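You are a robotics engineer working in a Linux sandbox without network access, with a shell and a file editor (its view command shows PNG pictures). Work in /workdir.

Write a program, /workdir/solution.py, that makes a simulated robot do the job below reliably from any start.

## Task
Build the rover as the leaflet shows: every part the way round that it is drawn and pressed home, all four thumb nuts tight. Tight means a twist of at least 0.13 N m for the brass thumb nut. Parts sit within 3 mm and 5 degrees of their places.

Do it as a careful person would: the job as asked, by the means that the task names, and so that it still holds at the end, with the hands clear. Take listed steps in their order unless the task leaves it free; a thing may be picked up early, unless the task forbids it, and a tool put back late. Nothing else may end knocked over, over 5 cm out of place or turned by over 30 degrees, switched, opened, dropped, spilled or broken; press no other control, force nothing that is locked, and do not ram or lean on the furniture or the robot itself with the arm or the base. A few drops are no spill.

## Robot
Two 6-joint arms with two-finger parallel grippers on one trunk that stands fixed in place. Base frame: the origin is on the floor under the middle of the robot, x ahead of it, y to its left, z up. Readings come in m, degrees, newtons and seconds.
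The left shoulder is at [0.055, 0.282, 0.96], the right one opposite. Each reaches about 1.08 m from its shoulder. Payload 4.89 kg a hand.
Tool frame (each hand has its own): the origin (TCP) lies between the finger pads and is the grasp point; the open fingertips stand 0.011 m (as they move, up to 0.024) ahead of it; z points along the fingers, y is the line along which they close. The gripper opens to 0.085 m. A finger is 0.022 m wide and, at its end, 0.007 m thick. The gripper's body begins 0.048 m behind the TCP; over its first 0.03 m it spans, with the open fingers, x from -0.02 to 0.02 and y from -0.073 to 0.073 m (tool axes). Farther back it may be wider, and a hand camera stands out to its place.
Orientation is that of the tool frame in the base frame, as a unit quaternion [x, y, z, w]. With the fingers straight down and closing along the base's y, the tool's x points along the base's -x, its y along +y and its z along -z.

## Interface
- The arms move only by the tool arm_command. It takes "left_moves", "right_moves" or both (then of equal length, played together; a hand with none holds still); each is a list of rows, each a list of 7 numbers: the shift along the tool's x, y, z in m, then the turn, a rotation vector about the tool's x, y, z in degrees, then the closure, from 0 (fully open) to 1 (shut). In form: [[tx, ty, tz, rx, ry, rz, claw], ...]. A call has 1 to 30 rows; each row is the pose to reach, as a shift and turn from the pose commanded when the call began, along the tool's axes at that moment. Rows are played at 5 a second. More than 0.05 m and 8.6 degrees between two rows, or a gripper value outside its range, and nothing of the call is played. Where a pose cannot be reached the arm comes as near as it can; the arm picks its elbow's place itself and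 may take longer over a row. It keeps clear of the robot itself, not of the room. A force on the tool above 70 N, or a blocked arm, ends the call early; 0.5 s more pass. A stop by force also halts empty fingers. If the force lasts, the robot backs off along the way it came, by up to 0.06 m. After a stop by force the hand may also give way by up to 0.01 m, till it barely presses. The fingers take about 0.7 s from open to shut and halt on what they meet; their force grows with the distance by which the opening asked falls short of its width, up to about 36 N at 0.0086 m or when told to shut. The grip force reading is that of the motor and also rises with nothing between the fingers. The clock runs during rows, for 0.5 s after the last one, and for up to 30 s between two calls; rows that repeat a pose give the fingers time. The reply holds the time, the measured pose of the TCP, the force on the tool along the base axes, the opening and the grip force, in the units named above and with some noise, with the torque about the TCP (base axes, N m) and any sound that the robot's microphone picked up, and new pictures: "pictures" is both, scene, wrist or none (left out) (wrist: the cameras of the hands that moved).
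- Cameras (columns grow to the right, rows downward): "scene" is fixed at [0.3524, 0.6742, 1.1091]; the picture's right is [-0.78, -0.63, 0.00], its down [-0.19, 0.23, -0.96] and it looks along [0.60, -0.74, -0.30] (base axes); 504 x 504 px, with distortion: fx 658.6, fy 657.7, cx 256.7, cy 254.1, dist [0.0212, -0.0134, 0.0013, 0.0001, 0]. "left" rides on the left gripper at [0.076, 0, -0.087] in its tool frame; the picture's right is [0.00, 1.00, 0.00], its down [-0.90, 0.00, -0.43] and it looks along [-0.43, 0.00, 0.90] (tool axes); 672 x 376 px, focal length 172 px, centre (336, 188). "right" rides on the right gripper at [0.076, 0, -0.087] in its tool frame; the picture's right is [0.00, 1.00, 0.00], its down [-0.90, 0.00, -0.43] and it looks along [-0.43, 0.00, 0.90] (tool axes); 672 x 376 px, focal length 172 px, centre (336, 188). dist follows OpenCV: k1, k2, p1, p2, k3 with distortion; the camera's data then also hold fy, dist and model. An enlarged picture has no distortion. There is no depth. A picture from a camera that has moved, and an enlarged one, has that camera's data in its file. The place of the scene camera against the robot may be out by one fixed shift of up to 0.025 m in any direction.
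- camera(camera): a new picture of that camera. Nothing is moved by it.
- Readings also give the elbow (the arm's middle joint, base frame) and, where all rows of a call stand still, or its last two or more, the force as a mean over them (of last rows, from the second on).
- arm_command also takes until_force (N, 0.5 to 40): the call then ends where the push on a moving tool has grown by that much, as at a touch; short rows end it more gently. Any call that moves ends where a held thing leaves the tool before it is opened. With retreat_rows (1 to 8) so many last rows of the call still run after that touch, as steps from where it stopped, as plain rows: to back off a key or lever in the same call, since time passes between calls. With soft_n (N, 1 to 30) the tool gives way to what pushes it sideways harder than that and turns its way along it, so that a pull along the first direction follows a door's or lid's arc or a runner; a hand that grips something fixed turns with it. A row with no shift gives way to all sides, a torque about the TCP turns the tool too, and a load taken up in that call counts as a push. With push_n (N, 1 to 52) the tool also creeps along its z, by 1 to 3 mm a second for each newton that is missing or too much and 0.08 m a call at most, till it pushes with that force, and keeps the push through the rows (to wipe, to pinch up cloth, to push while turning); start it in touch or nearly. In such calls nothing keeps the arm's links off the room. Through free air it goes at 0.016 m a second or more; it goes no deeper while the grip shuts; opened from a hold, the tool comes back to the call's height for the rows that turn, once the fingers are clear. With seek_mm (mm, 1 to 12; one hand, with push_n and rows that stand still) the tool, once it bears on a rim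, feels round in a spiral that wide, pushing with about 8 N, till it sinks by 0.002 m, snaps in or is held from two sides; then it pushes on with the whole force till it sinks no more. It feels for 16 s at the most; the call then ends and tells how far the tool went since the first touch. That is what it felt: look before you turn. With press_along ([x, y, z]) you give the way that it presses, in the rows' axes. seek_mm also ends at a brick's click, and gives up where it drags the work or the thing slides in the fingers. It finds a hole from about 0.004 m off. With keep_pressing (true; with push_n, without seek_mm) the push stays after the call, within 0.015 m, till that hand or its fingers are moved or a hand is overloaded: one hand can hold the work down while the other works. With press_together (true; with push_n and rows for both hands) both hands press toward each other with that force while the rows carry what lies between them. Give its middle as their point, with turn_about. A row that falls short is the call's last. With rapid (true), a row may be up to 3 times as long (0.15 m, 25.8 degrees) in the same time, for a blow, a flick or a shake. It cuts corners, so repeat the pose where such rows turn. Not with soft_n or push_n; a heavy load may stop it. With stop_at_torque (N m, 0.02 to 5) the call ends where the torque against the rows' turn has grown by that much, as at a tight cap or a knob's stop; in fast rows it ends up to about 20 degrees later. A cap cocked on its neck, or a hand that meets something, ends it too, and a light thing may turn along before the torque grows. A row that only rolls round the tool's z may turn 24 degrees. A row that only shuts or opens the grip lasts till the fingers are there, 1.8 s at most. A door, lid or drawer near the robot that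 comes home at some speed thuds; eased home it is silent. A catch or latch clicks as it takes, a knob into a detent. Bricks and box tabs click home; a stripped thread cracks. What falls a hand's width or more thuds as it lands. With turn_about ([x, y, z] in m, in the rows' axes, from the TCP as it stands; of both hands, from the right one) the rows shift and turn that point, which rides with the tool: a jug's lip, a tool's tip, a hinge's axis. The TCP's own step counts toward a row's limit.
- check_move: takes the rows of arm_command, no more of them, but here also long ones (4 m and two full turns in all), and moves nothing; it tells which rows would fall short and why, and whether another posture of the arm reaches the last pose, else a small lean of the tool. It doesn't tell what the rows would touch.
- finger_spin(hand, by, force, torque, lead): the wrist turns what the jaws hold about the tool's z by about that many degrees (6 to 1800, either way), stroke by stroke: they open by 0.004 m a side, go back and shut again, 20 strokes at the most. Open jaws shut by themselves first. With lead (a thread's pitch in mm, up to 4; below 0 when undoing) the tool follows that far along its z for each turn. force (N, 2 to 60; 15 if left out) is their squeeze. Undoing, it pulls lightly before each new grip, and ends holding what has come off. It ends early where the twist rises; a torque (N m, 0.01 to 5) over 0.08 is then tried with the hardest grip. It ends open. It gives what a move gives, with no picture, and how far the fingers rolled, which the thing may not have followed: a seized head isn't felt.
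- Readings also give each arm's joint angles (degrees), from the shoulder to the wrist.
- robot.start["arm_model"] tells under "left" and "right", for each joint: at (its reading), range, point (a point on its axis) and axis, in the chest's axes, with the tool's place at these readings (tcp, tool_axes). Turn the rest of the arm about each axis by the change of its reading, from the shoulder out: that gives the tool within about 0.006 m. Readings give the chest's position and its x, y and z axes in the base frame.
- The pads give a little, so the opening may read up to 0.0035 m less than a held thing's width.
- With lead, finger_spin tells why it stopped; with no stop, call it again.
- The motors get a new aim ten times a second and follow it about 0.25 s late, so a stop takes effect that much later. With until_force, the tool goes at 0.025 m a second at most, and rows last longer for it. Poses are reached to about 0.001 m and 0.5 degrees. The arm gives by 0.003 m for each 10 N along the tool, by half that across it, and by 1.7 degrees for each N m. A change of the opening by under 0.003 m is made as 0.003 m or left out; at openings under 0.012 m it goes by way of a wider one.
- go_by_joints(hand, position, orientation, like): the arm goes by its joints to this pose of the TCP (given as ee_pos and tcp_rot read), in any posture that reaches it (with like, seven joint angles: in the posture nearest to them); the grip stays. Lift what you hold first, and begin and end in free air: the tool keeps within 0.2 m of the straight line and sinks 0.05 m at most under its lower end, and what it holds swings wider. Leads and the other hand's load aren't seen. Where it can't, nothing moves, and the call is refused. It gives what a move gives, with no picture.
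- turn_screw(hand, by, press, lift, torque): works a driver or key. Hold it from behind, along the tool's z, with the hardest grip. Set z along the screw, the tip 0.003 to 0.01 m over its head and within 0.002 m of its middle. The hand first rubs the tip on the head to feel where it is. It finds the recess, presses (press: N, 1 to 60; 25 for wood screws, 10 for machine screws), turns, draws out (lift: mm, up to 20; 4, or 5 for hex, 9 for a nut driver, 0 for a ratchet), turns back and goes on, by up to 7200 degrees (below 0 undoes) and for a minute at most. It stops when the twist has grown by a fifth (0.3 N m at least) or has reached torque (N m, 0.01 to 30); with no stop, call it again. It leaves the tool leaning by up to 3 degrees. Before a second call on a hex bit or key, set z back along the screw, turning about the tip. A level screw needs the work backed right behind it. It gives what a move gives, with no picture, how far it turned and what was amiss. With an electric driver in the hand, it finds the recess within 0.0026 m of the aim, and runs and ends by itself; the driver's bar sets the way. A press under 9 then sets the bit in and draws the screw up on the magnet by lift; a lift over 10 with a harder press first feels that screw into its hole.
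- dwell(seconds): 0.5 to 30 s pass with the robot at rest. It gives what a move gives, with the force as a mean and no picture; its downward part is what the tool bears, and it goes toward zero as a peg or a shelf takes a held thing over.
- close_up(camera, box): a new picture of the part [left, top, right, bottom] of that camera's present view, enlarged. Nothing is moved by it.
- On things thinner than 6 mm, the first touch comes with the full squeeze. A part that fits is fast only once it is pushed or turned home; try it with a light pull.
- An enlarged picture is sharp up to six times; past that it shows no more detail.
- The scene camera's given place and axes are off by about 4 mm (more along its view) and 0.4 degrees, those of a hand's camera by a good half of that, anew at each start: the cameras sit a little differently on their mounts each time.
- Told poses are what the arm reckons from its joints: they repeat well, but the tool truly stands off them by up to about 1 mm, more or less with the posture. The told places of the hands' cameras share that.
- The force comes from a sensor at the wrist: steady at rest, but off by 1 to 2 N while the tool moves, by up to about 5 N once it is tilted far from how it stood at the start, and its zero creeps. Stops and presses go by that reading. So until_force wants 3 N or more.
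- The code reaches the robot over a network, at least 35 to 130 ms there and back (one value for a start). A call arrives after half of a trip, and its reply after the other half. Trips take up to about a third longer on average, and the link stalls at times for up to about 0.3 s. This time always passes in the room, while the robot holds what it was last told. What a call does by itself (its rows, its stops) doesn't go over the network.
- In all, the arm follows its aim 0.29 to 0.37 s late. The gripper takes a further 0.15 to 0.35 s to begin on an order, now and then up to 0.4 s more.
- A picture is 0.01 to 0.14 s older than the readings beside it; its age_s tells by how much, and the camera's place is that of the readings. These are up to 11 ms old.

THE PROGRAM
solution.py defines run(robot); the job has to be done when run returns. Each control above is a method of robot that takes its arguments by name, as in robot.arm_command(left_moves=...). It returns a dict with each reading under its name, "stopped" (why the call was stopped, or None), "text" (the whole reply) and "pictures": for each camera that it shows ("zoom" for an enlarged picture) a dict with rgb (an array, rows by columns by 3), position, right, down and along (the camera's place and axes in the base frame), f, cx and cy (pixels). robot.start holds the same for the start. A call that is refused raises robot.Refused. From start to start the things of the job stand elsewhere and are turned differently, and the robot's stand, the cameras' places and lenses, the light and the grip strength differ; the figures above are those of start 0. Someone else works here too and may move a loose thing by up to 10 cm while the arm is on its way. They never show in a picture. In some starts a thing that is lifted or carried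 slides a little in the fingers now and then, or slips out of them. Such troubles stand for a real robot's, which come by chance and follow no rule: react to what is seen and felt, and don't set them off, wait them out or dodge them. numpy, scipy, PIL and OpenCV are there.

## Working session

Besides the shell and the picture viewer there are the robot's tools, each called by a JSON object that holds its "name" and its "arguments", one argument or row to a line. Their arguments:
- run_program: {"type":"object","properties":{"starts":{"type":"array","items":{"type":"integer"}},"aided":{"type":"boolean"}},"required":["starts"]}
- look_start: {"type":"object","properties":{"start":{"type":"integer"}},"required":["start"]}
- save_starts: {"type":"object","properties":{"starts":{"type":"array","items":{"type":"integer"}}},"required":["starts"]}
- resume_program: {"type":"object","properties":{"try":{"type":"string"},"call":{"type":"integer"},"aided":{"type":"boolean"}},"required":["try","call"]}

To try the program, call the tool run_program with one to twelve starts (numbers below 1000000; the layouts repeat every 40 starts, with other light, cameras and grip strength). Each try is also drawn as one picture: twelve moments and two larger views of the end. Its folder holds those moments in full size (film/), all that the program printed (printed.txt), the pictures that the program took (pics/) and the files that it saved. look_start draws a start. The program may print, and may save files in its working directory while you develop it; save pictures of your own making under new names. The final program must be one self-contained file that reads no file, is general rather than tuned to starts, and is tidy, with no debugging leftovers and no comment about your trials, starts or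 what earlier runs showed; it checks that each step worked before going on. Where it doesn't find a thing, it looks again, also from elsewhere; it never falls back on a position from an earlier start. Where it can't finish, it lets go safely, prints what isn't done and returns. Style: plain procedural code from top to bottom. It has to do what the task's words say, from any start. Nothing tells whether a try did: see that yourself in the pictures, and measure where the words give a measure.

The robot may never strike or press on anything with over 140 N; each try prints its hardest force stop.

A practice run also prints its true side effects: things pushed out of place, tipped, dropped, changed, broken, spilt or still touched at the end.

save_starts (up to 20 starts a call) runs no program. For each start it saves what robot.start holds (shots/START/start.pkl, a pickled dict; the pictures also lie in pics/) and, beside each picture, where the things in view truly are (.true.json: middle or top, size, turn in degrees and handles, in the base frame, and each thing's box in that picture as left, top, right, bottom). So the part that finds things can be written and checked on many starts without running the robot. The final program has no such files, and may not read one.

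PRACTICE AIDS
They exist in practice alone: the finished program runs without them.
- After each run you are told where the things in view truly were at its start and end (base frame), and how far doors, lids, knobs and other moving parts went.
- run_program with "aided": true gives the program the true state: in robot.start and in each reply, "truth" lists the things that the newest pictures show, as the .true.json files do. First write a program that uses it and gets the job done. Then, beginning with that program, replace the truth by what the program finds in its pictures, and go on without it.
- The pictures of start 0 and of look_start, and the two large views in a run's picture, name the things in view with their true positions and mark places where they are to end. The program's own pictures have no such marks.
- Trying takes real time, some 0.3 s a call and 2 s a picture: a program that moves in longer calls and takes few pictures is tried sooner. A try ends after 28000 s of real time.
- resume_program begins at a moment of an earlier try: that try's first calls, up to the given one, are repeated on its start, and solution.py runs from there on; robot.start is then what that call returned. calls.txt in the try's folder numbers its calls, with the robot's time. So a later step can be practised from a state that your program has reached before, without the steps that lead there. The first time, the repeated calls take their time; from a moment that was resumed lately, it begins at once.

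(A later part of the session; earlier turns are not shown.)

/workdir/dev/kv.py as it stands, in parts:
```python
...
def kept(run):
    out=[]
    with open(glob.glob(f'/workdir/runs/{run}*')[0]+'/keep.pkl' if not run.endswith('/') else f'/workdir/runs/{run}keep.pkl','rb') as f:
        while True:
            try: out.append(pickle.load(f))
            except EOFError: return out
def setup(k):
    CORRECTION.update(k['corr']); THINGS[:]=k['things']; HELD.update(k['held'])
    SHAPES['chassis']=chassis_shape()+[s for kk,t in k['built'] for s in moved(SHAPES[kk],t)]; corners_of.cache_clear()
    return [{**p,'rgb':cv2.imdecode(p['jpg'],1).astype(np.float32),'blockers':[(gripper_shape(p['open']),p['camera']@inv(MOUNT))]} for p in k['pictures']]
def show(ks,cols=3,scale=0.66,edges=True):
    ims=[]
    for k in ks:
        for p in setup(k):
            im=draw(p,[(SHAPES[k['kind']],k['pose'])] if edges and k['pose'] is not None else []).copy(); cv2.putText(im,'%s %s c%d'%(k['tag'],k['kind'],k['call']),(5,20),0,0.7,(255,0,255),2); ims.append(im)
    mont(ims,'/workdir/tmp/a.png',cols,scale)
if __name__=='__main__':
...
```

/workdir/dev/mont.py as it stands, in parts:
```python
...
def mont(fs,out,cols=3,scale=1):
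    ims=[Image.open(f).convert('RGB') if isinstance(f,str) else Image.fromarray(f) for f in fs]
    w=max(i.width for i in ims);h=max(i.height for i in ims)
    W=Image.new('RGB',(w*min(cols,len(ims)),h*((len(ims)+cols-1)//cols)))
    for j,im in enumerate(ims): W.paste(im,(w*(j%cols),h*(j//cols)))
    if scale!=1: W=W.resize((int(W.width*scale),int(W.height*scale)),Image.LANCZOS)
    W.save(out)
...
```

{"name": "run_program", "arguments": {
  "starts": [42,44,45,46,48,50,56,60,61,62,68,69]
}}

```text
start 42: the program ran to its end; ended at 1394 s after 807 calls; force stops 0; side effects: none; picture: runs/044_start42/film.png
truly, at the start (base frame, m): rover chassis middle [0.777, 0.119, 0.767], turned 103.0 degrees; orange nine volt battery middle [0.747, 0.414, 0.753], turned -147.0 degrees; white spacer middle [0.804, 0.365, 0.759], turned -108.0 degrees; white spacer middle [0.683, 0.425, 0.754], turned 12.0 degrees; white spacer middle [0.943, 0.22, 0.754], turned 139.0 degrees; white spacer middle [0.838, 0.435, 0.759], turned 176.0 degrees; teal deck middle [0.907, 0.348, 0.764], turned 0.0 degrees; red-ended gear motor middle [0.757, 0.262, 0.756], turned -90.0 degrees; rover wheel middle [0.757, 0.318, 0.773], turned -92.0 degrees; blue-ended gear motor middle [0.778, -0.114, 0.756], turned -90.0 degrees; rover wheel middle [0.778, -0.17, 0.773], turned -87.0 degrees; red bumper middle [0.861, -0.147, 0.756], turned -90.0 degrees; brass thumb nut middle [0.97, -0.049, 0.745], turned 83.0 degrees; brass thumb nut middle [0.764, -0.041, 0.745], turned 156.0 degrees; brass thumb nut middle [0.741, -0.251, 0.75], turned -99.0 degrees; brass thumb nut middle [0.972, -0.263, 0.75], turned -30.0 degrees
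truly, at the end (base frame, m): rover chassis middle [0.786, 0.084, 0.767], turned 0.0 degrees; orange nine volt battery middle [0.785, 0.11, 0.765], turned 0.0 degrees; white spacer middle [0.824, 0.043, 0.771], turned 146.0 degrees; white spacer middle [0.748, 0.042, 0.771], turned -15.0 degrees; white spacer middle [0.749, 0.161, 0.771], turned 47.0 degrees; white spacer middle [0.823, 0.16, 0.771], turned 94.0 degrees; teal deck middle [0.786, 0.092, 0.792], turned 0.0 degrees; red-ended gear motor middle [0.744, 0.11, 0.768], turned 0.0 degrees; rover wheel middle [0.728, 0.09, 0.769], turned -96.0 degrees; blue-ended gear motor middle [0.826, 0.111, 0.768], turned 1.0 degrees; rover wheel middle [0.844, 0.091, 0.769], turned 116.0 degrees; red bumper middle [0.786, 0.008, 0.767], turned -180.0 degrees; brass thumb nut middle [0.748, 0.16, 0.793], turned 75.0 degrees; brass thumb nut middle [0.823, 0.043, 0.793], turned 36.0 degrees; brass thumb nut middle [0.822, 0.161, 0.793], turned -99.0 degrees; brass thumb nut middle [0.749, 0.042, 0.793], turned -102.0 degrees
Mishap: the nut slipped in the fingers
Mishap: the nut slipped in the fingers
Mishap: the lamp has turned in the fingers
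The rover is built.

start 44: the program ran to its end; ended at 1134 s after 637 calls; force stops 0; side effects: none; picture: runs/044_start44/film.png
truly, at the start (base frame, m): rover chassis middle [0.86, -0.054, 0.767], turned -64.0 degrees; orange nine volt battery middle [0.758, 0.228, 0.753], turned -69.0 degrees; white spacer middle [0.692, 0.226, 0.754], turned -113.0 degrees; white spacer middle [0.856, 0.142, 0.759], turned 71.0 degrees; white spacer middle [0.852, 0.096, 0.759], turned -107.0 degrees; white spacer middle [0.686, 0.094, 0.754], turned 134.0 degrees; teal deck middle [0.93, 0.201, 0.764], turned -1.0 degrees; red-ended gear motor middle [0.778, 0.118, 0.756], turned -91.0 degrees; rover wheel middle [0.779, 0.174, 0.773], turned -93.0 degrees; blue-ended gear motor middle [0.757, -0.252, 0.756], turned -90.0 degrees; rover wheel middle [0.757, -0.308, 0.773], turned -88.0 degrees; red bumper middle [0.84, -0.285, 0.756], turned -90.0 degrees; brass thumb nut middle [0.816, -0.197, 0.745], turned -109.0 degrees; brass thumb nut middle [0.698, -0.136, 0.745], turned -165.0 degrees; brass thumb nut middle [0.985, -0.201, 0.745], turned -73.0 degrees; brass thumb nut middle [0.985, -0.351, 0.745], turned 104.0 degrees
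truly, at the end (base frame, m): rover chassis middle [0.796, -0.056, 0.767], turned 177.0 degrees; orange nine volt battery middle [0.794, -0.082, 0.765], turned 177.0 degrees; white spacer middle [0.761, -0.012, 0.771], turned -64.0 degrees; white spacer middle [0.755, -0.13, 0.771], turned -28.0 degrees; white spacer middle [0.829, -0.134, 0.771], turned -74.0 degrees; white spacer middle [0.836, -0.016, 0.771], turned 107.0 degrees; teal deck middle [0.796, -0.064, 0.792], turned 176.0 degrees; red-ended gear motor middle [0.835, -0.084, 0.768], turned 177.0 degrees; rover wheel middle [0.853, -0.065, 0.769], turned -92.0 degrees; blue-ended gear motor middle [0.753, -0.079, 0.768], turned 177.0 degrees; rover wheel middle [0.738, -0.058, 0.769], turned 6.0 degrees; red bumper middle [0.8, 0.02, 0.767], turned 176.0 degrees; brass thumb nut middle [0.761, -0.012, 0.793], turned 98.0 degrees; brass thumb nut middle [0.828, -0.134, 0.793], turned -153.0 degrees; brass thumb nut middle [0.835, -0.016, 0.793], turned -120.0 degrees; brass thumb nut middle [0.755, -0.13, 0.793], turned -28.0 degrees
Mishap: the board is not where it was
The rover is built.

start 45: the program ran to its end; ended at 1144 s after 645 calls; force stops 0; side effects: none; picture: runs/044_start45/film.png
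truly, at the start (base frame, m): rover chassis middle [0.889, -0.065, 0.767], turned 98.0 degrees; orange nine volt battery middle [0.799, 0.282, 0.753], turned -20.0 degrees; white spacer middle [0.766, 0.336, 0.759], turned -117.0 degrees; white spacer middle [0.985, 0.288, 0.754], turned -60.0 degrees; white spacer middle [0.813, 0.119, 0.754], turned -104.0 degrees; white spacer middle [0.907, 0.144, 0.759], turned 83.0 degrees; teal deck middle [0.906, 0.254, 0.764], turned -178.0 degrees; red-ended gear motor middle [0.757, 0.162, 0.756], turned -90.0 degrees; rover wheel middle [0.757, 0.218, 0.773], turned -91.0 degrees; blue-ended gear motor middle [0.764, -0.209, 0.756], turned -91.0 degrees; rover wheel middle [0.763, -0.265, 0.773], turned -89.0 degrees; red bumper middle [0.846, -0.244, 0.756], turned -91.0 degrees; brass thumb nut middle [0.968, -0.245, 0.75], turned -6.0 degrees; brass thumb nut middle [0.885, -0.223, 0.75], turned 133.0 degrees; brass thumb nut middle [0.716, -0.321, 0.75], turned -163.0 degrees; brass thumb nut middle [0.936, -0.361, 0.75], turned 129.0 degrees
truly, at the end (base frame, m): rover chassis middle [0.8, -0.034, 0.767], turned 177.0 degrees; orange nine volt battery middle [0.799, -0.06, 0.765], turned 177.0 degrees; white spacer middle [0.766, 0.009, 0.771], turned -118.0 degrees; white spacer middle [0.833, -0.113, 0.771], turned -127.0 degrees; white spacer middle [0.759, -0.108, 0.771], turned -174.0 degrees; white spacer middle [0.839, 0.005, 0.771], turned 139.0 degrees; teal deck middle [0.8, -0.043, 0.792], turned 177.0 degrees; red-ended gear motor middle [0.839, -0.063, 0.768], turned 177.0 degrees; rover wheel middle [0.742, -0.037, 0.769], turned 88.0 degrees; blue-ended gear motor middle [0.757, -0.058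, 0.768], turned 177.0 degrees; rover wheel middle [0.857, -0.044, 0.769], turned 121.0 degrees; red bumper middle [0.804, 0.041, 0.767], turned 177.0 degrees; brass thumb nut middle [0.832, -0.112, 0.793], turned 23.0 degrees; brass thumb nut middle [0.765, 0.01, 0.793], turned 60.0 degrees; brass thumb nut middle [0.839, 0.005, 0.793], turned -176.0 degrees; brass thumb nut middle [0.759, -0.108, 0.793], turned 1.0 degrees
Mishap: the battery is not where it was
The rover is built.

start 46: the program ran to its end; ended at 1212 s after 712 calls; force stops 0; side effects: none; picture: runs/044_start46/film.png
truly, at the start (base frame, m): rover chassis middle [0.887, -0.103, 0.767], turned -66.0 degrees; orange nine volt battery middle [0.797, 0.235, 0.753], turned 164.0 degrees; white spacer middle [0.705, 0.172, 0.759], turned -175.0 degrees; white spacer middle [0.894, 0.098, 0.759], turned 162.0 degrees; white spacer middle [0.986, 0.175, 0.754], turned -13.0 degrees; white spacer middle [0.831, 0.071, 0.754], turned 127.0 degrees; teal deck middle [0.907, 0.198, 0.764], turned 0.0 degrees; red-ended gear motor middle [0.757, 0.112, 0.756], turned -90.0 degrees; rover wheel middle [0.757, 0.168, 0.773], turned -91.0 degrees; blue-ended gear motor middle [0.751, -0.259, 0.756], turned -89.0 degrees; rover wheel middle [0.752, -0.315, 0.773], turned -88.0 degrees; red bumper middle [0.834, -0.291, 0.756], turned -89.0 degrees; brass thumb nut middle [0.872, -0.311, 0.75], turned 36.0 degrees; brass thumb nut middle [0.702, -0.113, 0.745], turned 18.0 degrees; brass thumb nut middle [0.94, -0.422, 0.75], turned 150.0 degrees; brass thumb nut middle [0.979, -0.276, 0.745], turned 84.0 degrees
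truly, at the end (base frame, m): rover chassis middle [0.792, -0.058, 0.767], turned -3.0 degrees; orange nine volt battery middle [0.794, -0.031, 0.765], turned -3.0 degrees; white spacer middle [0.834, 0.017, 0.771], turned 112.0 degrees; white spacer middle [0.828, -0.101, 0.771], turned -32.0 degrees; white spacer middle [0.76, 0.02, 0.771], turned 74.0 degrees; teal deck middle [0.793, -0.05, 0.792], turned -3.0 degrees; red-ended gear motor middle [0.753, -0.03, 0.768], turned -3.0 degrees; rover wheel middle [0.735, -0.049, 0.769], turned 162.0 degrees; blue-ended gear motor middle [0.835, -0.034, 0.768], turned -3.0 degrees; rover wheel middle [0.851, -0.054, 0.769], turned 102.0 degrees; red bumper middle [0.789, -0.133, 0.767], turned -3.0 degrees; brass thumb nut middle [0.827, -0.101, 0.793], turned -67.0 degrees; brass thumb nut middle [0.753, -0.098, 0.793], turned -92.0 degrees; brass thumb nut middle [0.759, 0.02, 0.793], turned -136.0 degrees; brass thumb nut middle [0.833, 0.017, 0.793], turned 21.0 degrees; red driver board middle [0.794, -0.043, 0.8], turned -3.0 degrees
Mishap: the nut slipped in the fingers
Mishap: the nut is not where it was
Mishap: the lamp slipped in the fingers
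The rover is built.

start 48: the program ran to its end; ended at 1177 s after 620 calls; force stops 0; side effects: none; picture: runs/044_start48/film.png
truly, at the start (base frame, m): rover chassis middle [0.772, -0.088, 0.767], turned -90.0 degrees; orange nine volt battery middle [0.657, 0.245, 0.753], turned -90.0 degrees; white spacer middle [0.814, 0.31, 0.754], turned 13.0 degrees; white spacer middle [0.682, 0.28, 0.759], turned 134.0 degrees; white spacer middle [0.625, 0.072, 0.754], turned 127.0 degrees; white spacer middle [0.73, 0.265, 0.759], turned -118.0 degrees; teal deck middle [0.798, 0.09, 0.758], turned -151.0 degrees; red-ended gear motor middle [0.657, 0.112, 0.756], turned -90.0 degrees; rover wheel middle [0.657, 0.168, 0.773], turned -92.0 degrees; blue-ended gear motor middle [0.613, -0.089, 0.751], turned 33.0 degrees; rover wheel middle [0.657, -0.308, 0.773], turned -92.0 degrees; red bumper middle [0.754, -0.189, 0.747], turned -14.0 degrees; brass thumb nut middle [0.824, -0.244, 0.75], turned -116.0 degrees; brass thumb nut middle [0.857, -0.2, 0.745], turned 176.0 degrees; brass thumb nut middle [0.89, -0.254, 0.745], turned 34.0 degrees; brass thumb nut middle [0.862, -0.407, 0.751], turned -96.0 degrees
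truly, at the end (base frame, m): rover chassis middle [0.691, -0.077, 0.767], turned 11.0 degrees; orange nine volt battery middle [0.686, -0.052, 0.765], turned 11.0 degrees; white spacer middle [0.736, -0.111, 0.771], turned -47.0 degrees; white spacer middle [0.664, -0.125, 0.771], turned 98.0 degrees; white spacer middle [0.64, -0.009, 0.771], turned 61.0 degrees; white spacer middle [0.713, 0.006, 0.771], turned 157.0 degrees; teal deck middle [0.69, -0.068, 0.792], turned 11.0 degrees; red-ended gear motor middle [0.646, -0.059, 0.768], turned 11.0 degrees; rover wheel middle [0.747, -0.059, 0.769], turned 21.0 degrees; blue-ended gear motor middle [0.726, -0.043, 0.768], turned 11.0 degrees; rover wheel middle [0.633, -0.082, 0.769], turned 98.0 degrees; red bumper middle [0.706, -0.151, 0.767], turned -169.0 degrees; brass thumb nut middle [0.663, -0.125, 0.793], turned 80.0 degrees; brass thumb nut middle [0.64, -0.009, 0.793], turned 85.0 degrees; brass thumb nut middle [0.712, 0.005, 0.793], turned -13.0 degrees; brass thumb nut middle [0.736, -0.11, 0.793], turned 177.0 degrees
The rover is built.

start 50: the program ran to its end; ended at 1172 s after 655 calls; force stops 0; side effects: none; picture: runs/044_start50/film.png
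truly, at the start (base frame, m): rover chassis middle [0.824, -0.03, 0.767], turned -92.0 degrees; orange nine volt battery middle [0.705, 0.316, 0.753], turned 156.0 degrees; white spacer middle [0.664, 0.338, 0.759], turned -46.0 degrees; white spacer middle [0.722, 0.165, 0.759], turned 122.0 degrees; white spacer middle [0.822, 0.322, 0.759], turned 4.0 degrees; white spacer middle [0.887, 0.336, 0.759], turned -110.0 degrees; teal deck middle [0.842, 0.159, 0.76], turned 180.0 degrees; red-ended gear motor middle [0.634, 0.125, 0.751], turned 41.0 degrees; rover wheel middle [0.706, 0.227, 0.773], turned -95.0 degrees; blue-ended gear motor middle [0.672, -0.137, 0.751], turned 108.0 degrees; rover wheel middle [0.706, -0.265, 0.773], turned -90.0 degrees; red bumper middle [0.667, -0.086, 0.747], turned 169.0 degrees; brass thumb nut middle [0.86, -0.19, 0.751], turned -51.0 degrees; brass thumb nut middle [0.848, -0.239, 0.75], turned -165.0 degrees; brass thumb nut middle [0.673, -0.385, 0.751], turned 101.0 degrees; brass thumb nut middle [0.904, -0.368, 0.75], turned -169.0 degrees
truly, at the end (base frame, m): rover chassis middle [0.747, 0.016, 0.767], turned 85.0 degrees; orange nine volt battery middle [0.721, 0.018, 0.765], turned 86.0 degrees; white spacer middle [0.668, -0.014, 0.771], turned -65.0 degrees; white spacer middle [0.792, 0.05, 0.771], turned 119.0 degrees; white spacer middle [0.786, -0.024, 0.771], turned -3.0 degrees; white spacer middle [0.674, 0.059, 0.771], turned -114.0 degrees; teal deck middle [0.74, 0.017, 0.792], turned 85.0 degrees; red-ended gear motor middle [0.718, -0.023, 0.768], turned 85.0 degrees; rover wheel middle [0.746, 0.074, 0.769], turned -3.0 degrees; blue-ended gear motor middle [0.725, 0.059, 0.768], turned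 85.0 degrees; rover wheel middle [0.736, -0.041, 0.769], turned 156.0 degrees; red bumper middle [0.823, 0.01, 0.767], turned 85.0 degrees; brass thumb nut middle [0.668, -0.014, 0.793], turned -129.0 degrees; brass thumb nut middle [0.792, 0.05, 0.793], turned 150.0 degrees; brass thumb nut middle [0.674, 0.059, 0.793], turned 58.0 degrees; brass thumb nut middle [0.786, -0.024, 0.793], turned 126.0 degrees
Mishap: the bumper is not where it was
The rover is built.

start 56: the program ran to its end; ended at 1308 s after 776 calls; force stops 0; side effects: none; picture: runs/044_start56/film.png
truly, at the start (base frame, m): rover chassis middle [0.827, -0.057, 0.767], turned -103.0 degrees; orange nine volt battery middle [0.707, 0.245, 0.753], turned -90.0 degrees; white spacer middle [0.714, 0.281, 0.759], turned 10.0 degrees; white spacer middle [0.638, 0.102, 0.754], turned 61.0 degrees; white spacer middle [0.628, 0.261, 0.754], turned 59.0 degrees; white spacer middle [0.784, 0.184, 0.759], turned 180.0 degrees; teal deck middle [0.886, 0.235, 0.764], turned -179.0 degrees; red-ended gear motor middle [0.707, 0.112, 0.756], turned -90.0 degrees; rover wheel middle [0.707, 0.168, 0.773], turned -91.0 degrees; blue-ended gear motor middle [0.692, -0.246, 0.756], turned -75.0 degrees; rover wheel middle [0.704, -0.311, 0.773], turned -55.0 degrees; red bumper middle [0.788, -0.288, 0.756], turned -90.0 degrees; brass thumb nut middle [0.903, -0.294, 0.752], turned -129.0 degrees; brass thumb nut middle [0.7, -0.189, 0.745], turned 8.0 degrees; brass thumb nut middle [0.823, -0.41, 0.75], turned -60.0 degrees; brass thumb nut middle [0.655, -0.4, 0.751], turned 40.0 degrees
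truly, at the end (base frame, m): rover chassis middle [0.729, -0.069, 0.767], turned 0.0 degrees; orange nine volt battery middle [0.729, -0.043, 0.765], turned 0.0 degrees; white spacer middle [0.765, 0.008, 0.771], turned -80.0 degrees; white spacer middle [0.766, -0.111, 0.771], turned 27.0 degrees; white spacer middle [0.692, 0.007, 0.771], turned -23.0 degrees; white spacer middle [0.692, -0.111, 0.771], turned 74.0 degrees; teal deck middle [0.729, -0.061, 0.792], turned 0.0 degrees; red-ended gear motor middle [0.688, -0.043, 0.768], turned 0.0 degrees; rover wheel middle [0.671, -0.063, 0.769], turned 114.0 degrees; blue-ended gear motor middle [0.77, -0.043, 0.768], turned 0.0 degrees; rover wheel middle [0.787, -0.063, 0.769], turned -90.0 degrees; red bumper middle [0.729, -0.145, 0.767], turned 0.0 degrees; brass thumb nut middle [0.766, -0.111, 0.793], turned 175.0 degrees; brass thumb nut middle [0.765, 0.007, 0.793], turned -110.0 degrees; brass thumb nut middle [0.692, -0.111, 0.793], turned -119.0 degrees; brass thumb nut middle [0.691, 0.007, 0.793], turned 36.0 degrees
Mishap: the wheel slipped in the fingers
Mishap: the nut is not where it was
Mishap: the sensor slipped in the fingers
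Mishap: the sensor cannot be brought to its seat from where it lay
Mishap: the sensor slipped in the fingers
The rover is built.

start 60: the program ran to its end; ended at 1402 s after 757 calls; force stops 0; side effects: none; picture: runs/044_start60/film.png
truly, at the start (base frame, m): rover chassis middle [0.87, 0.012, 0.767], turned 133.0 degrees; orange nine volt battery middle [0.736, 0.312, 0.753], turned -108.0 degrees; white spacer middle [0.741, 0.144, 0.759], turned -139.0 degrees; white spacer middle [0.898, 0.145, 0.759], turned 24.0 degrees; white spacer middle [0.709, 0.271, 0.759], turned 34.0 degrees; white spacer middle [0.814, 0.302, 0.759], turned -103.0 degrees; teal deck middle [0.907, 0.248, 0.764], turned 0.0 degrees; red-ended gear motor middle [0.683, 0.135, 0.751], turned 3.0 degrees; rover wheel middle [0.757, 0.218, 0.773], turned -91.0 degrees; blue-ended gear motor middle [0.699, -0.049, 0.751], turned 33.0 degrees; rover wheel middle [0.757, -0.258, 0.773], turned -90.0 degrees; red bumper middle [0.938, -0.267, 0.752], turned 56.0 degrees; brass thumb nut middle [0.879, -0.254, 0.75], turned -30.0 degrees; brass thumb nut middle [0.734, -0.144, 0.745], turned 7.0 degrees; brass thumb nut middle [0.824, -0.305, 0.75], turned 105.0 degrees; brass thumb nut middle [0.987, -0.38, 0.745], turned 179.0 degrees
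truly, at the end (base frame, m): rover chassis middle [0.814, 0.02, 0.767], turned 0.0 degrees; orange nine volt battery middle [0.814, 0.046, 0.765], turned -1.0 degrees; white spacer middle [0.851, 0.096, 0.771], turned 160.0 degrees; white spacer middle [0.777, 0.096, 0.771], turned -50.0 degrees; white spacer middle [0.851, -0.022, 0.771], turned -160.0 degrees; teal deck middle [0.814, 0.029, 0.792], turned -1.0 degrees; red-ended gear motor middle [0.773, 0.046, 0.768], turned 0.0 degrees; rover wheel middle [0.756, 0.026, 0.769], turned -91.0 degrees; blue-ended gear motor middle [0.855, 0.046, 0.768], turned 0.0 degrees; rover wheel middle [0.872, 0.026, 0.769], turned 97.0 degrees; red bumper middle [0.813, -0.056, 0.767], turned -1.0 degrees; brass thumb nut middle [0.777, 0.096, 0.793], turned 33.0 degrees; brass thumb nut middle [0.777, -0.022, 0.793], turned -125.0 degrees; brass thumb nut middle [0.851, -0.022, 0.793], turned -3.0 degrees; brass thumb nut middle [0.851, 0.096, 0.793], turned 103.0 degrees; red driver board middle [0.814, 0.035, 0.8], turned -1.0 degrees
Mishap: the blue motor is not where it was
Mishap: the nut slipped in the fingers
The rover is built.

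start 61: the program ran to its end; ended at 1252 s after 687 calls; force stops 0; side effects: none; picture: runs/044_start61/film.png
truly, at the start (base frame, m): rover chassis middle [0.81, 0.058, 0.767], turned -82.0 degrees; orange nine volt battery middle [0.852, 0.414, 0.753], turned 93.0 degrees; white spacer middle [0.721, 0.461, 0.754], turned 77.0 degrees; white spacer middle [0.846, 0.461, 0.754], turned -35.0 degrees; white spacer middle [0.656, 0.333, 0.759], turned -47.0 degrees; white spacer middle [0.672, 0.43, 0.759], turned 8.0 degrees; teal deck middle [0.866, 0.239, 0.758], turned 156.0 degrees; red-ended gear motor middle [0.707, 0.262, 0.756], turned -90.0 degrees; rover wheel middle [0.707, 0.318, 0.773], turned -88.0 degrees; blue-ended gear motor middle [0.707, -0.102, 0.756], turned -90.0 degrees; rover wheel middle [0.707, -0.158, 0.773], turned -89.0 degrees; red bumper middle [0.653, -0.001, 0.747], turned -157.0 degrees; brass thumb nut middle [0.806, -0.015, 0.745], turned 166.0 degrees; brass thumb nut middle [0.878, -0.149, 0.75], turned -54.0 degrees; brass thumb nut middle [0.949, -0.152, 0.745], turned -76.0 degrees; brass thumb nut middle [0.807, -0.194, 0.75], turned 143.0 degrees
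truly, at the end (base frame, m): rover chassis middle [0.73, 0.09, 0.767], turned 177.0 degrees; orange nine volt battery middle [0.729, 0.064, 0.765], turned 177.0 degrees; white spacer middle [0.769, 0.13, 0.771], turned 44.0 degrees; white spacer middle [0.695, 0.134, 0.771], turned -49.0 degrees; white spacer middle [0.689, 0.016, 0.771], turned -139.0 degrees; white spacer middle [0.763, 0.012, 0.771], turned -102.0 degrees; teal deck middle [0.73, 0.082, 0.792], turned 177.0 degrees; red-ended gear motor middle [0.769, 0.062, 0.768], turned 177.0 degrees; rover wheel middle [0.787, 0.081, 0.769], turned 85.0 degrees; blue-ended gear motor middle [0.687, 0.066, 0.768], turned 177.0 degrees; rover wheel middle [0.671, 0.087, 0.769], turned 83.0 degrees; red bumper middle [0.733, 0.166, 0.767], turned 177.0 degrees; brass thumb nut middle [0.689, 0.016, 0.793], turned 41.0 degrees; brass thumb nut middle [0.769, 0.13, 0.793], turned -97.0 degrees; brass thumb nut middle [0.763, 0.012, 0.793], turned -23.0 degrees; brass thumb nut middle [0.695, 0.134, 0.793], turned 62.0 degrees
Mishap: the fingers missed the battery
The rover is built.

start 62: the program ran to its end; ended at 1276 s after 707 calls; force stops 0; side effects: none; picture: runs/044_start62/film.png
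truly, at the start (base frame, m): rover chassis middle [0.823, 0.003, 0.767], turned 2.0 degrees; orange nine volt battery middle [0.69, 0.337, 0.753], turned -175.0 degrees; white spacer middle [0.732, 0.32, 0.759], turned 8.0 degrees; white spacer middle [0.727, 0.123, 0.754], turned 85.0 degrees; white spacer middle [0.74, 0.203, 0.759], turned -136.0 degrees; white spacer middle [0.586, 0.153, 0.754], turned -14.0 degrees; teal deck middle [0.83, 0.255, 0.764], turned 174.0 degrees; red-ended gear motor middle [0.661, 0.178, 0.756], turned -91.0 degrees; rover wheel middle [0.662, 0.234, 0.773], turned -91.0 degrees; blue-ended gear motor middle [0.653, -0.106, 0.751], turned -13.0 degrees; rover wheel middle [0.657, -0.258, 0.773], turned -89.0 degrees; red bumper middle [0.588, -0.089, 0.747], turned -123.0 degrees; brass thumb nut middle [0.722, -0.149, 0.745], turned 44.0 degrees; brass thumb nut middle [0.837, -0.197, 0.75], turned 15.0 degrees; brass thumb nut middle [0.642, -0.299, 0.75], turned 1.0 degrees; brass thumb nut middle [0.858, -0.363, 0.75], turned 119.0 degrees
truly, at the end (base frame, m): rover chassis middle [0.744, 0.014, 0.767], turned 56.0 degrees; orange nine volt battery middle [0.722, 0.028, 0.765], turned 56.0 degrees; white spacer middle [0.66, 0.025, 0.771], turned -27.0 degrees; white spacer middle [0.758, -0.04, 0.771], turned 144.0 degrees; white spacer middle [0.799, 0.021, 0.771], turned 144.0 degrees; white spacer middle [0.701, 0.086, 0.771], turned -43.0 degrees; teal deck middle [0.738, 0.018, 0.792], turned 56.0 degrees; red-ended gear motor middle [0.699, -0.006, 0.768], turned 57.0 degrees; rover wheel middle [0.771, 0.065, 0.769], turned 139.0 degrees; blue-ended gear motor middle [0.745, 0.062, 0.768], turned 56.0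 degrees; rover wheel middle [0.707, -0.031, 0.769], turned -32.0 degrees; red bumper middle [0.807, -0.028, 0.767], turned -123.0 degrees; brass thumb nut middle [0.758, -0.04, 0.793], turned -135.0 degrees; brass thumb nut middle [0.66, 0.025, 0.793], turned -157.0 degrees; brass thumb nut middle [0.799, 0.021, 0.793], turned -20.0 degrees; brass thumb nut middle [0.701, 0.086, 0.793], turned 47.0 degrees
Mishap: the battery slipped in the fingers
Mishap: the bumper rests on the rim of its socket
The rover is built.

start 68: the program ran to its end; ended at 1114 s after 637 calls; force stops 0; side effects: none; picture: runs/044_start68/film.png
truly, at the start (base frame, m): rover chassis middle [0.751, 0.03, 0.767], turned -95.0 degrees; orange nine volt battery middle [0.704, 0.306, 0.753], turned -96.0 degrees; white spacer middle [0.772, 0.326, 0.759], turned -96.0 degrees; white spacer middle [0.721, 0.34, 0.759], turned -60.0 degrees; white spacer middle [0.8, 0.141, 0.759], turned 178.0 degrees; white spacer middle [0.657, 0.308, 0.759], turned -122.0 degrees; teal deck middle [0.855, 0.273, 0.764], turned 158.0 degrees; red-ended gear motor middle [0.69, 0.173, 0.756], turned -96.0 degrees; rover wheel middle [0.696, 0.229, 0.773], turned -98.0 degrees; blue-ended gear motor middle [0.677, -0.09, 0.751], turned 102.0 degrees; rover wheel middle [0.707, -0.258, 0.773], turned -89.0 degrees; red bumper middle [0.79, -0.235, 0.756], turned -90.0 degrees; brass thumb nut middle [0.885, -0.148, 0.745], turned -130.0 degrees; brass thumb nut middle [0.826, -0.205, 0.75], turned 103.0 degrees; brass thumb nut middle [0.921, -0.401, 0.745], turned -7.0 degrees; brass thumb nut middle [0.79, -0.324, 0.75], turned 165.0 degrees
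truly, at the end (base frame, m): rover chassis middle [0.751, 0.005, 0.767], turned 29.0 degrees; orange nine volt battery middle [0.739, 0.028, 0.765], turned 29.0 degrees; white spacer middle [0.739, -0.05, 0.771], turned -108.0 degrees; white spacer middle [0.748, 0.09, 0.771], turned -114.0 degrees; white spacer middle [0.682, 0.054, 0.771], turned 127.0 degrees; white spacer middle [0.804, -0.013, 0.771], turned 171.0 degrees; teal deck middle [0.748, 0.012, 0.792], turned 28.0 degrees; red-ended gear motor middle [0.703, 0.008, 0.768], turned 29.0 degrees; rover wheel middle [0.799, 0.038, 0.769], turned -3.0 degrees; blue-ended gear motor middle [0.775, 0.048, 0.768], turned 29.0 degrees; rover wheel middle [0.698, -0.017, 0.769], turned 112.0 degrees; red bumper middle [0.788, -0.062, 0.767], turned -151.0 degrees; brass thumb nut middle [0.804, -0.014, 0.793], turned 40.0 degrees; brass thumb nut middle [0.683, 0.054, 0.793], turned 107.0 degrees; brass thumb nut middle [0.748, 0.09, 0.793], turned -4.0 degrees; brass thumb nut middle [0.739, -0.049, 0.793], turned 85.0 degrees
Mishap: the sensor is not where it was
The rover is built.

start 69: the program ran to its end; ended at 1222 s after 692 calls; force stops 0; side effects: none; picture: runs/044_start69/film.png
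truly, at the start (base frame, m): rover chassis middle [0.761, 0.072, 0.767], turned -79.0 degrees; orange nine volt battery middle [0.646, 0.379, 0.753], turned -88.0 degrees; white spacer middle [0.644, 0.424, 0.759], turned -157.0 degrees; white spacer middle [0.728, 0.38, 0.759], turned -160.0 degrees; white spacer middle [0.597, 0.329, 0.759], turned -148.0 degrees; white spacer middle [0.601, 0.293, 0.759], turned 171.0 degrees; teal deck middle [0.806, 0.222, 0.757], turned -104.0 degrees; red-ended gear motor middle [0.703, 0.421, 0.756], turned -88.0 degrees; rover wheel middle [0.649, 0.302, 0.773], turned -89.0 degrees; blue-ended gear motor middle [0.609, 0.004, 0.751], turned 117.0 degrees; rover wheel middle [0.646, -0.169, 0.773], turned -86.0 degrees; red bumper middle [0.742, -0.051, 0.747], turned 164.0 degrees; brass thumb nut middle [0.623, -0.092, 0.751], turned 0.0 degrees; brass thumb nut middle [0.705, -0.168, 0.75], turned 85.0 degrees; brass thumb nut middle [0.885, -0.142, 0.745], turned -31.0 degrees; brass thumb nut middle [0.596, -0.258, 0.751], turned 155.0 degrees
truly, at the end (base frame, m): rover chassis middle [0.746, 0.059, 0.767], turned 29.0 degrees; orange nine volt battery middle [0.734, 0.083, 0.765], turned 28.0 degrees; white spacer middle [0.734, 0.005, 0.771], turned 149.0 degrees; white spacer middle [0.677, 0.107, 0.771], turned 113.0 degrees; white spacer middle [0.742, 0.144, 0.771], turned 148.0 degrees; white spacer middle [0.8, 0.041, 0.771], turned 160.0 degrees; teal deck middle [0.743, 0.067, 0.792], turned 29.0 degrees; red-ended gear motor middle [0.698, 0.062, 0.768], turned 29.0 degrees; rover wheel middle [0.794, 0.093, 0.769], turned -59.0 degrees; blue-ended gear motor middle [0.77, 0.102, 0.768], turned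 29.0 degrees; rover wheel middle [0.693, 0.036, 0.769], turned -60.0 degrees; red bumper middle [0.784, -0.007, 0.767], turned 29.0 degrees; brass thumb nut middle [0.677, 0.108, 0.793], turned -78.0 degrees; brass thumb nut middle [0.735, 0.005, 0.793], turned -8.0 degrees; brass thumb nut middle [0.799, 0.041, 0.793], turned -48.0 degrees; brass thumb nut middle [0.742, 0.144, 0.793], turned 87.0 degrees
Mishap: the bumper cannot be brought to its seat from where it lay
Mishap: the board slipped in the fingers
The rover is built.
```

```bash
cd /workdir; for r in runs/044_*; do echo $r $(grep -c "heard: snap" $r/log.txt) pops $(grep -c "pop" $r/log.txt) other: $(grep -o "heard:.*" $r/log.txt | grep -v -E "^heard: snap$" | sort | uniq -c | tr '\n' ';') $(tail -1 $r/log.txt); done; python - <<'E'
import glob,cv2,numpy as np
im=cv2.imread(glob.glob('/workdir/runs/044_start42/film.png')[0]); print(im.shape)
E
ls runs/044_start42/film
```

```text
runs/044_start42 8 pops 0 other: 1 heard: snap | stopped in row 5; 1394 c807 END cpu 195 real 4637
runs/044_start44 8 pops 0 other: 1134 c637 END cpu 156 real 4217
runs/044_start45 8 pops 0 other: 1144 c645 END cpu 158 real 4289
runs/044_start46 8 pops 0 other: 1 heard: thud | stopped in row 14: the held thing left the tool; 1211 c712 END cpu 173 real 4394
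runs/044_start48 8 pops 0 other: 1177 c620 END cpu 154 real 4337
runs/044_start50 8 pops 0 other: 1172 c655 END cpu 165 real 4239
runs/044_start56 8 pops 0 other: 1 heard: thud | stopped in row 6: the held thing left the tool; 1308 c776 END cpu 191 real 4637
runs/044_start60 8 pops 0 other: 1402 c757 END cpu 172 real 4711
runs/044_start61 8 pops 0 other: 1 heard: snap | stopped in row 5; 1252 c687 END cpu 176 real 4387
runs/044_start62 8 pops 0 other: 1276 c707 END cpu 169 real 4600
runs/044_start68 8 pops 0 other: 1114 c637 END cpu 153 real 4239
runs/044_start69 8 pops 0 other: 1222 c692 END cpu 178 real 4415
(1000, 1280, 3)
00_0s.png
01_74s.png
02_115s.png
03_163s.png
04_232s.png
05_328s.png
06_452s.png
07_637s.png
08_875s.png
09_1025s.png
10_1200s.png
11_1394s.png
```

```bash
cd /workdir; for r in runs/044_*; do echo == $r; grep -E "TROUBLE|thud|seated" $r/log.txt | awk '/seated/{split($0,a,"seated"); s=a[2]; n=split(s,b,"]"); sc=b[3]; gsub(/\[.*/,"",sc); printf "%s",sc; next}{print ""; print substr($0,1,170)}'; echo; done
```

```text
== runs/044_start42
 0.72  0.79  0.80  0.78  0.48  0.48  0.34  0.41  0.48  0.47  0.59 
 519 c327 TROUBLE the nut slipped in the fingers
 0.60 
 712 c434 TROUBLE the nut slipped in the fingers
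 0.58  0.53  0.56  0.53  0.58 
1316 c744 TROUBLE the lamp has turned in the fingers
 0.19 
== runs/044_start44
 0.73  0.77  0.79  0.79  0.43  0.48  0.31  0.32  0.37  0.34  0.59  0.61  0.65  0.67  0.57 
 992 c531 TROUBLE the board is not where it was
 0.54  0.54  0.46 
== runs/044_start45

  98 c64 TROUBLE the battery is not where it was
 0.71  0.78  0.77  0.79  0.45  0.44  0.27  0.28  0.38  0.36  0.59  0.61  0.65  0.64  0.54  0.54  0.53  0.15 
== runs/044_start46
 0.65  0.78  0.78  0.77  0.47  0.44  0.33  0.38  0.30  0.30  0.59  0.63  0.59 
 749 c425 TROUBLE the nut slipped in the fingers

 774 c460 TROUBLE the nut is not where it was
 0.58  0.58  0.56  0.55 
1149 c657   >  {'right_moves': 29, 'rapid': True} F[2.9, 0.4, -1.1] T[-0.07, 0.22, 0.04] o0.0 heard: thud | stopped in row 14: the held thing left the tool

1150 c658 TROUBLE the lamp slipped in the fingers
 0.30 
== runs/044_start48
 0.79  0.80  0.77  0.80  0.43  0.44  0.34  0.42  0.35  0.37  0.51  0.59  0.63  0.57  0.55  0.57  0.54  0.28 
== runs/044_start50

  98 c66 TROUBLE the bumper is not where it was
 0.64  0.74  0.78  0.78  0.47  0.43  0.34  0.30  0.39  0.24  0.57  0.62  0.66  0.59  0.54  0.53  0.54  0.29 
== runs/044_start56
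 0.75  0.78  0.78  0.78  0.45 
 334 c218 TROUBLE the wheel slipped in the fingers
 0.45  0.31  0.40  0.32  0.30  0.58  0.64  0.56 
 836 c493 TROUBLE the nut is not where it was
 0.59  0.57  0.50 
1153 c646   >  {'right_moves': 16, 'rapid': True} F[1.1, 0.1, -1.1] T[-0.04, 0.05, 0.08] o0.0 heard: thud | stopped in row 6: the held thing left the tool

1154 c647 TROUBLE the sensor slipped in the fingers

1190 c687 TROUBLE the sensor cannot be brought to its seat from where it lay

1194 c689 TROUBLE the sensor slipped in the fingers
 0.53  0.31 
== runs/044_start60
 0.69  0.78  0.81 
 269 c163 TROUBLE the blue motor is not where it was
 0.80  0.50  0.49  0.31  0.45  0.36  0.29  0.60  0.64  0.57 
 856 c485 TROUBLE the nut slipped in the fingers
 0.56  0.56  0.49  0.48  0.24 
== runs/044_start61

 142 c86 TROUBLE the fingers missed the battery
 0.65  0.77  0.78  0.78  0.43  0.56  0.32  0.34  0.43  0.40  0.57  0.59  0.60  0.64  0.55  0.53  0.57  0.14 
== runs/044_start62

 108 c70 TROUBLE the battery slipped in the fingers
 0.62 
 264 c177 TROUBLE the bumper rests on the rim of its socket
 0.79  0.80  0.78  0.53  0.46  0.32  0.37  0.33  0.37  0.59  0.61  0.66  0.56  0.61  0.58  0.53  0.27 
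== runs/044_start68
 0.77  0.80  0.81  0.80  0.43  0.62  0.33  0.42  0.37  0.31  0.58  0.61  0.53  0.61  0.59  0.52 
 950 c522 TROUBLE the sensor is not where it was
 0.52  0.27 
== runs/044_start69
 0.77 
 160 c97 TROUBLE the bumper cannot be brought to its seat from where it lay
 0.80  0.83  0.80  0.41  0.55  0.37  0.37  0.36  0.42  0.56  0.57  0.61  0.50  0.57 
1077 c585 TROUBLE the board slipped in the fingers
 0.53  0.56  0.16 
```

View /workdir/runs/044_start56/film.png

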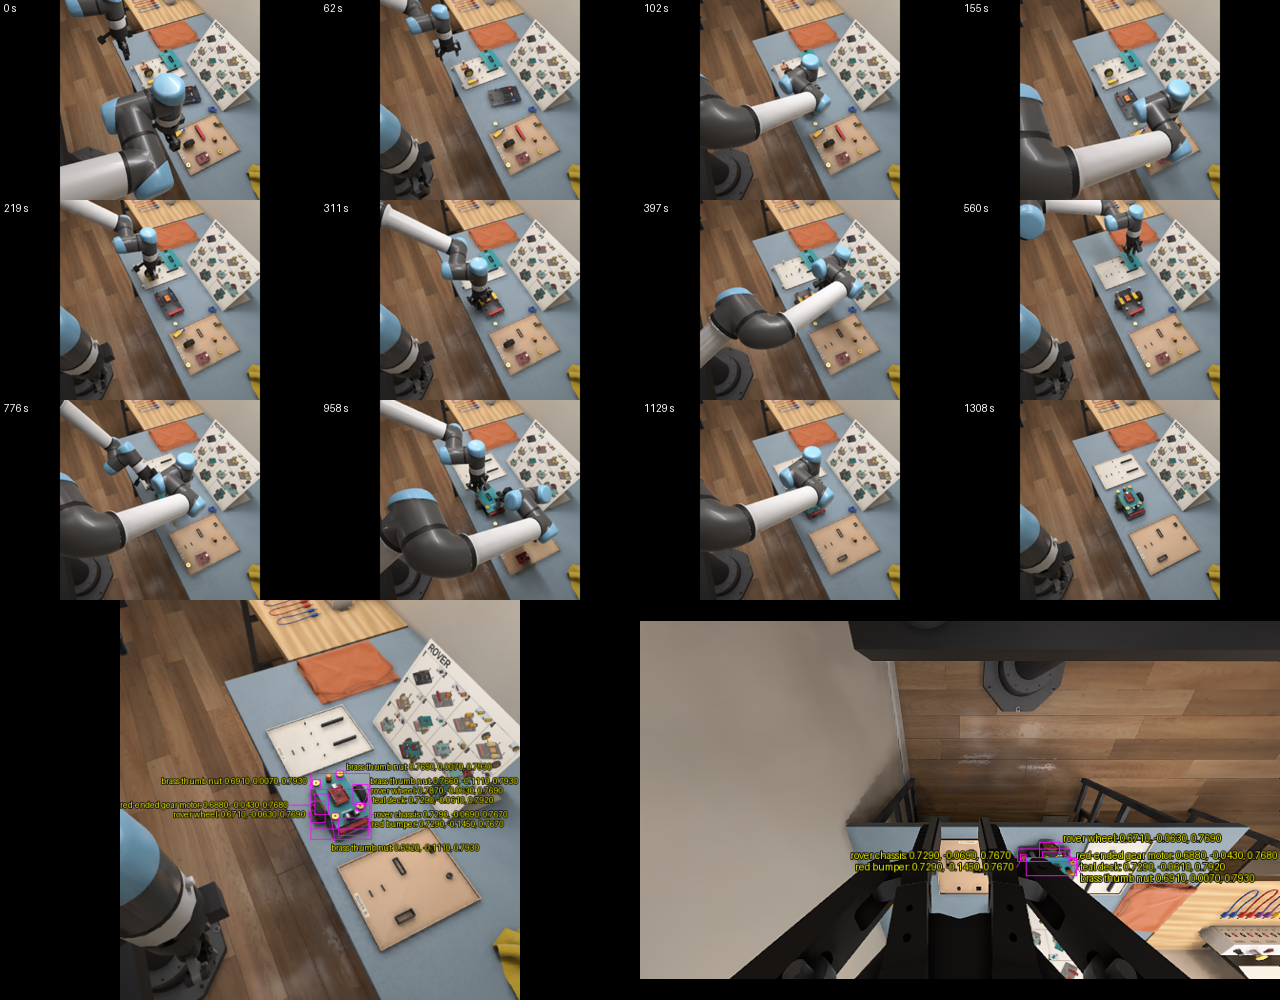

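```bash
cd /workdir/dev; cat > t44.py <<'E'
from kv import *
ims=[]
for run in sorted(glob.glob('/workdir/runs/%s_*'%sys.argv[1])):
    K=kept(run.split('/')[-1]+'/')
    k=[k for k in K if k['tag']=='rover'][-1]
    p=setup(k)[0]
    im=np.clip(p['rgb']*1.15,0,255).astype(np.uint8).copy(); cv2.putText(im,run.split('/')[-1],(5,25),0,0.8,(255,0,255),2); ims.append(im)
mont(ims,'/workdir/tmp/a.png',3,0.66)
E
python t44.py 044; cd ..; for r in runs/044_*; do echo -n "$r "; grep -E "stop_at_torque': 0.19" $r/log.txt | grep -E "stopped" | sed -E 's/.*T\[[^,]*, [^,]*, ([^]]*)\].*/\1/' | tr '\n' ' '; echo; done; grep -E "stop_at_torque|stroke|nut " runs/044_start44/log.txt | sed -n 1,22p | cut -c1-200
```

```text
runs/044_start42 -0.14 -0.02 -0.17 -0.14 -0.11 -0.18 -0.09 -0.16 
runs/044_start44 -0.15 -0.15 -0.12 0.0 -0.02 -0.08 -0.14 -0.18 
runs/044_start45 -0.12 -0.11 -0.05 -0.1 -0.17 -0.15 -0.15 -0.12 
runs/044_start46 -0.18 -0.15 -0.06 -0.15 -0.11 -0.13 -0.09 -0.17 
runs/044_start48 -0.14 -0.14 -0.13 -0.16 -0.14 -0.08 -0.08 -0.1 
runs/044_start50 -0.11 -0.11 -0.01 -0.08 -0.07 -0.16 -0.12 -0.14 
runs/044_start56 -0.16 -0.07 -0.15 -0.11 -0.1 -0.1 -0.13 -0.07 
runs/044_start60 -0.11 -0.11 -0.12 -0.16 -0.12 -0.14 -0.08 -0.1 
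runs/044_start61 -0.1 -0.09 -0.14 -0.15 -0.17 -0.15 -0.11 -0.09 
runs/044_start62 -0.16 -0.03 -0.16 -0.15 -0.12 -0.14 -0.11 -0.15 
runs/044_start68 -0.16 -0.08 -0.04 -0.14 -0.17 -0.12 -0.12 -0.17 
runs/044_start69 0.03 -0.15 -0.11 -0.16 -0.12 -0.11 -0.05 -0.15 
  33 c44 stock tan 42 lea 42 whi 30 cha 48 dec 40 whe 54 whe 51 red 56 blu 51 bat 51 boa 37 bum 72 sen 47 lam 53 nut 58 nut 57 nut 54 nut 54 spa 46 spa 44 spa 43 spa 42 | doubtful
 489 c318 examine nut [ 815.8 -197.6  744.5] [47.7  2.4  5.8] -> [ 816.1 -197.4  740.1] [-1.2  0.  -0. ] [0.66 0.67]
 495 c320 pick nut right width 19.8 33.8 last look [0.2 0.  0. ] [-0.  0.  0.] 0.62
 504 c325 hold nut [-0.3 -0.3 -0. ] [ 0. -0. -0.] 0.46 slid [-0.7 -0.2  0.4] [ 0.  -0.  -0.6] 0.47
 508 c328 nut on [ 0.08 -0.61  4.58] [0.1, 0.4, 0.4] [-0.3 -0.3 27.4] [-90.    0.2 180. ]
 512 c329   >  {'rapid': True, 'right_moves': 15, 'stop_at_torque': 0.15} F[-0.2, 0.0, 1.1] T[-0.11, 0.09, 0.03] o19.1 
 512 c329 nut started [ 0.11 -0.7   3.69] [-0.2, 0.0, 1.1]
 530 c338 at nut [ 0.3 -0.3  0.2] [-0.1 -0.1  0. ]
 534 c339   >  {'rapid': True, 'left_moves': 15, 'stop_at_torque': 0.19} F[1.8, -0.6, 1.4] T[0.02, 0.11, 0.0] o19.1 
 534 c339 stroke [756.8 -12.2 815.8] [ 172.5    0.1 -179.8] -165 165 27.9 [-0.3, 0.7, 14.9]
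 542 c341   >  {'rapid': True, 'left_moves': 15, 'stop_at_torque': 0.19} F[2.1, 0.2, -0.7] T[-0.04, 0.05, 0.01] o19.4 
 542 c341 stroke [756.3 -12.2 815.6] [ 172.4    0.1 -180. ] -165 165 28.1 [-0.3, 0.7, 15.1]
 550 c343   >  {'rapid': True, 'left_moves': 15, 'stop_at_torque': 0.19} F[1.9, -0.1, -0.4] T[0.0, 0.11, 0.01] o20.2 
 550 c343 stroke [756.5 -12.1 815.3] [172.8   0.1 179.9] -165 165 27.4 [-0.1, 0.5, 14.7]
 558 c345   >  {'rapid': True, 'left_moves': 15, 'stop_at_torque': 0.19} F[-1.9, 1.4, -0.9] T[-0.03, 0.03, 0.01] o20.2 
 558 c345 stroke [756.6 -12.1 815.3] [172.5   0.1 179.8] -165 165 27.9 [-0.5, 0.7, 14.7]
 566 c347   >  {'rapid': True, 'left_moves': 15, 'stop_at_torque': 0.19} F[-1.5, 1.2, 1.4] T[-0.02, 0.08, 0.0] o20.2 
 566 c347 stroke [756.2 -12.3 816. ] [ 172.7    0.1 -180. ] -165 165 28.4 [0.0, 0.8, 14.4]
 576 c349   >  {'rapid': True, 'left_moves': 15, 'stop_at_torque': 0.19} F[2.2, -0.7, -0.6] T[0.02, 0.09, 0.05] o19.4 
 576 c349 stroke [756.9 -12.5 815.3] [ 172.5   -0.  -179.8] -165 165 27.4 [-0.7, 0.8, 13.7]
 583 c351   >  {'rapid': True, 'left_moves': 15, 'stop_at_torque': 0.19} F[1.1, -0.5, -0.4] T[0.0, -0.03, -0.15] o19.1 stopped in row 6
 583 c351 stroke [756.8 -12.1 815.8] [ 40.2   0.1 179.9] -165 -63 27.0 [-0.2, 1.0, 13.7]
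```

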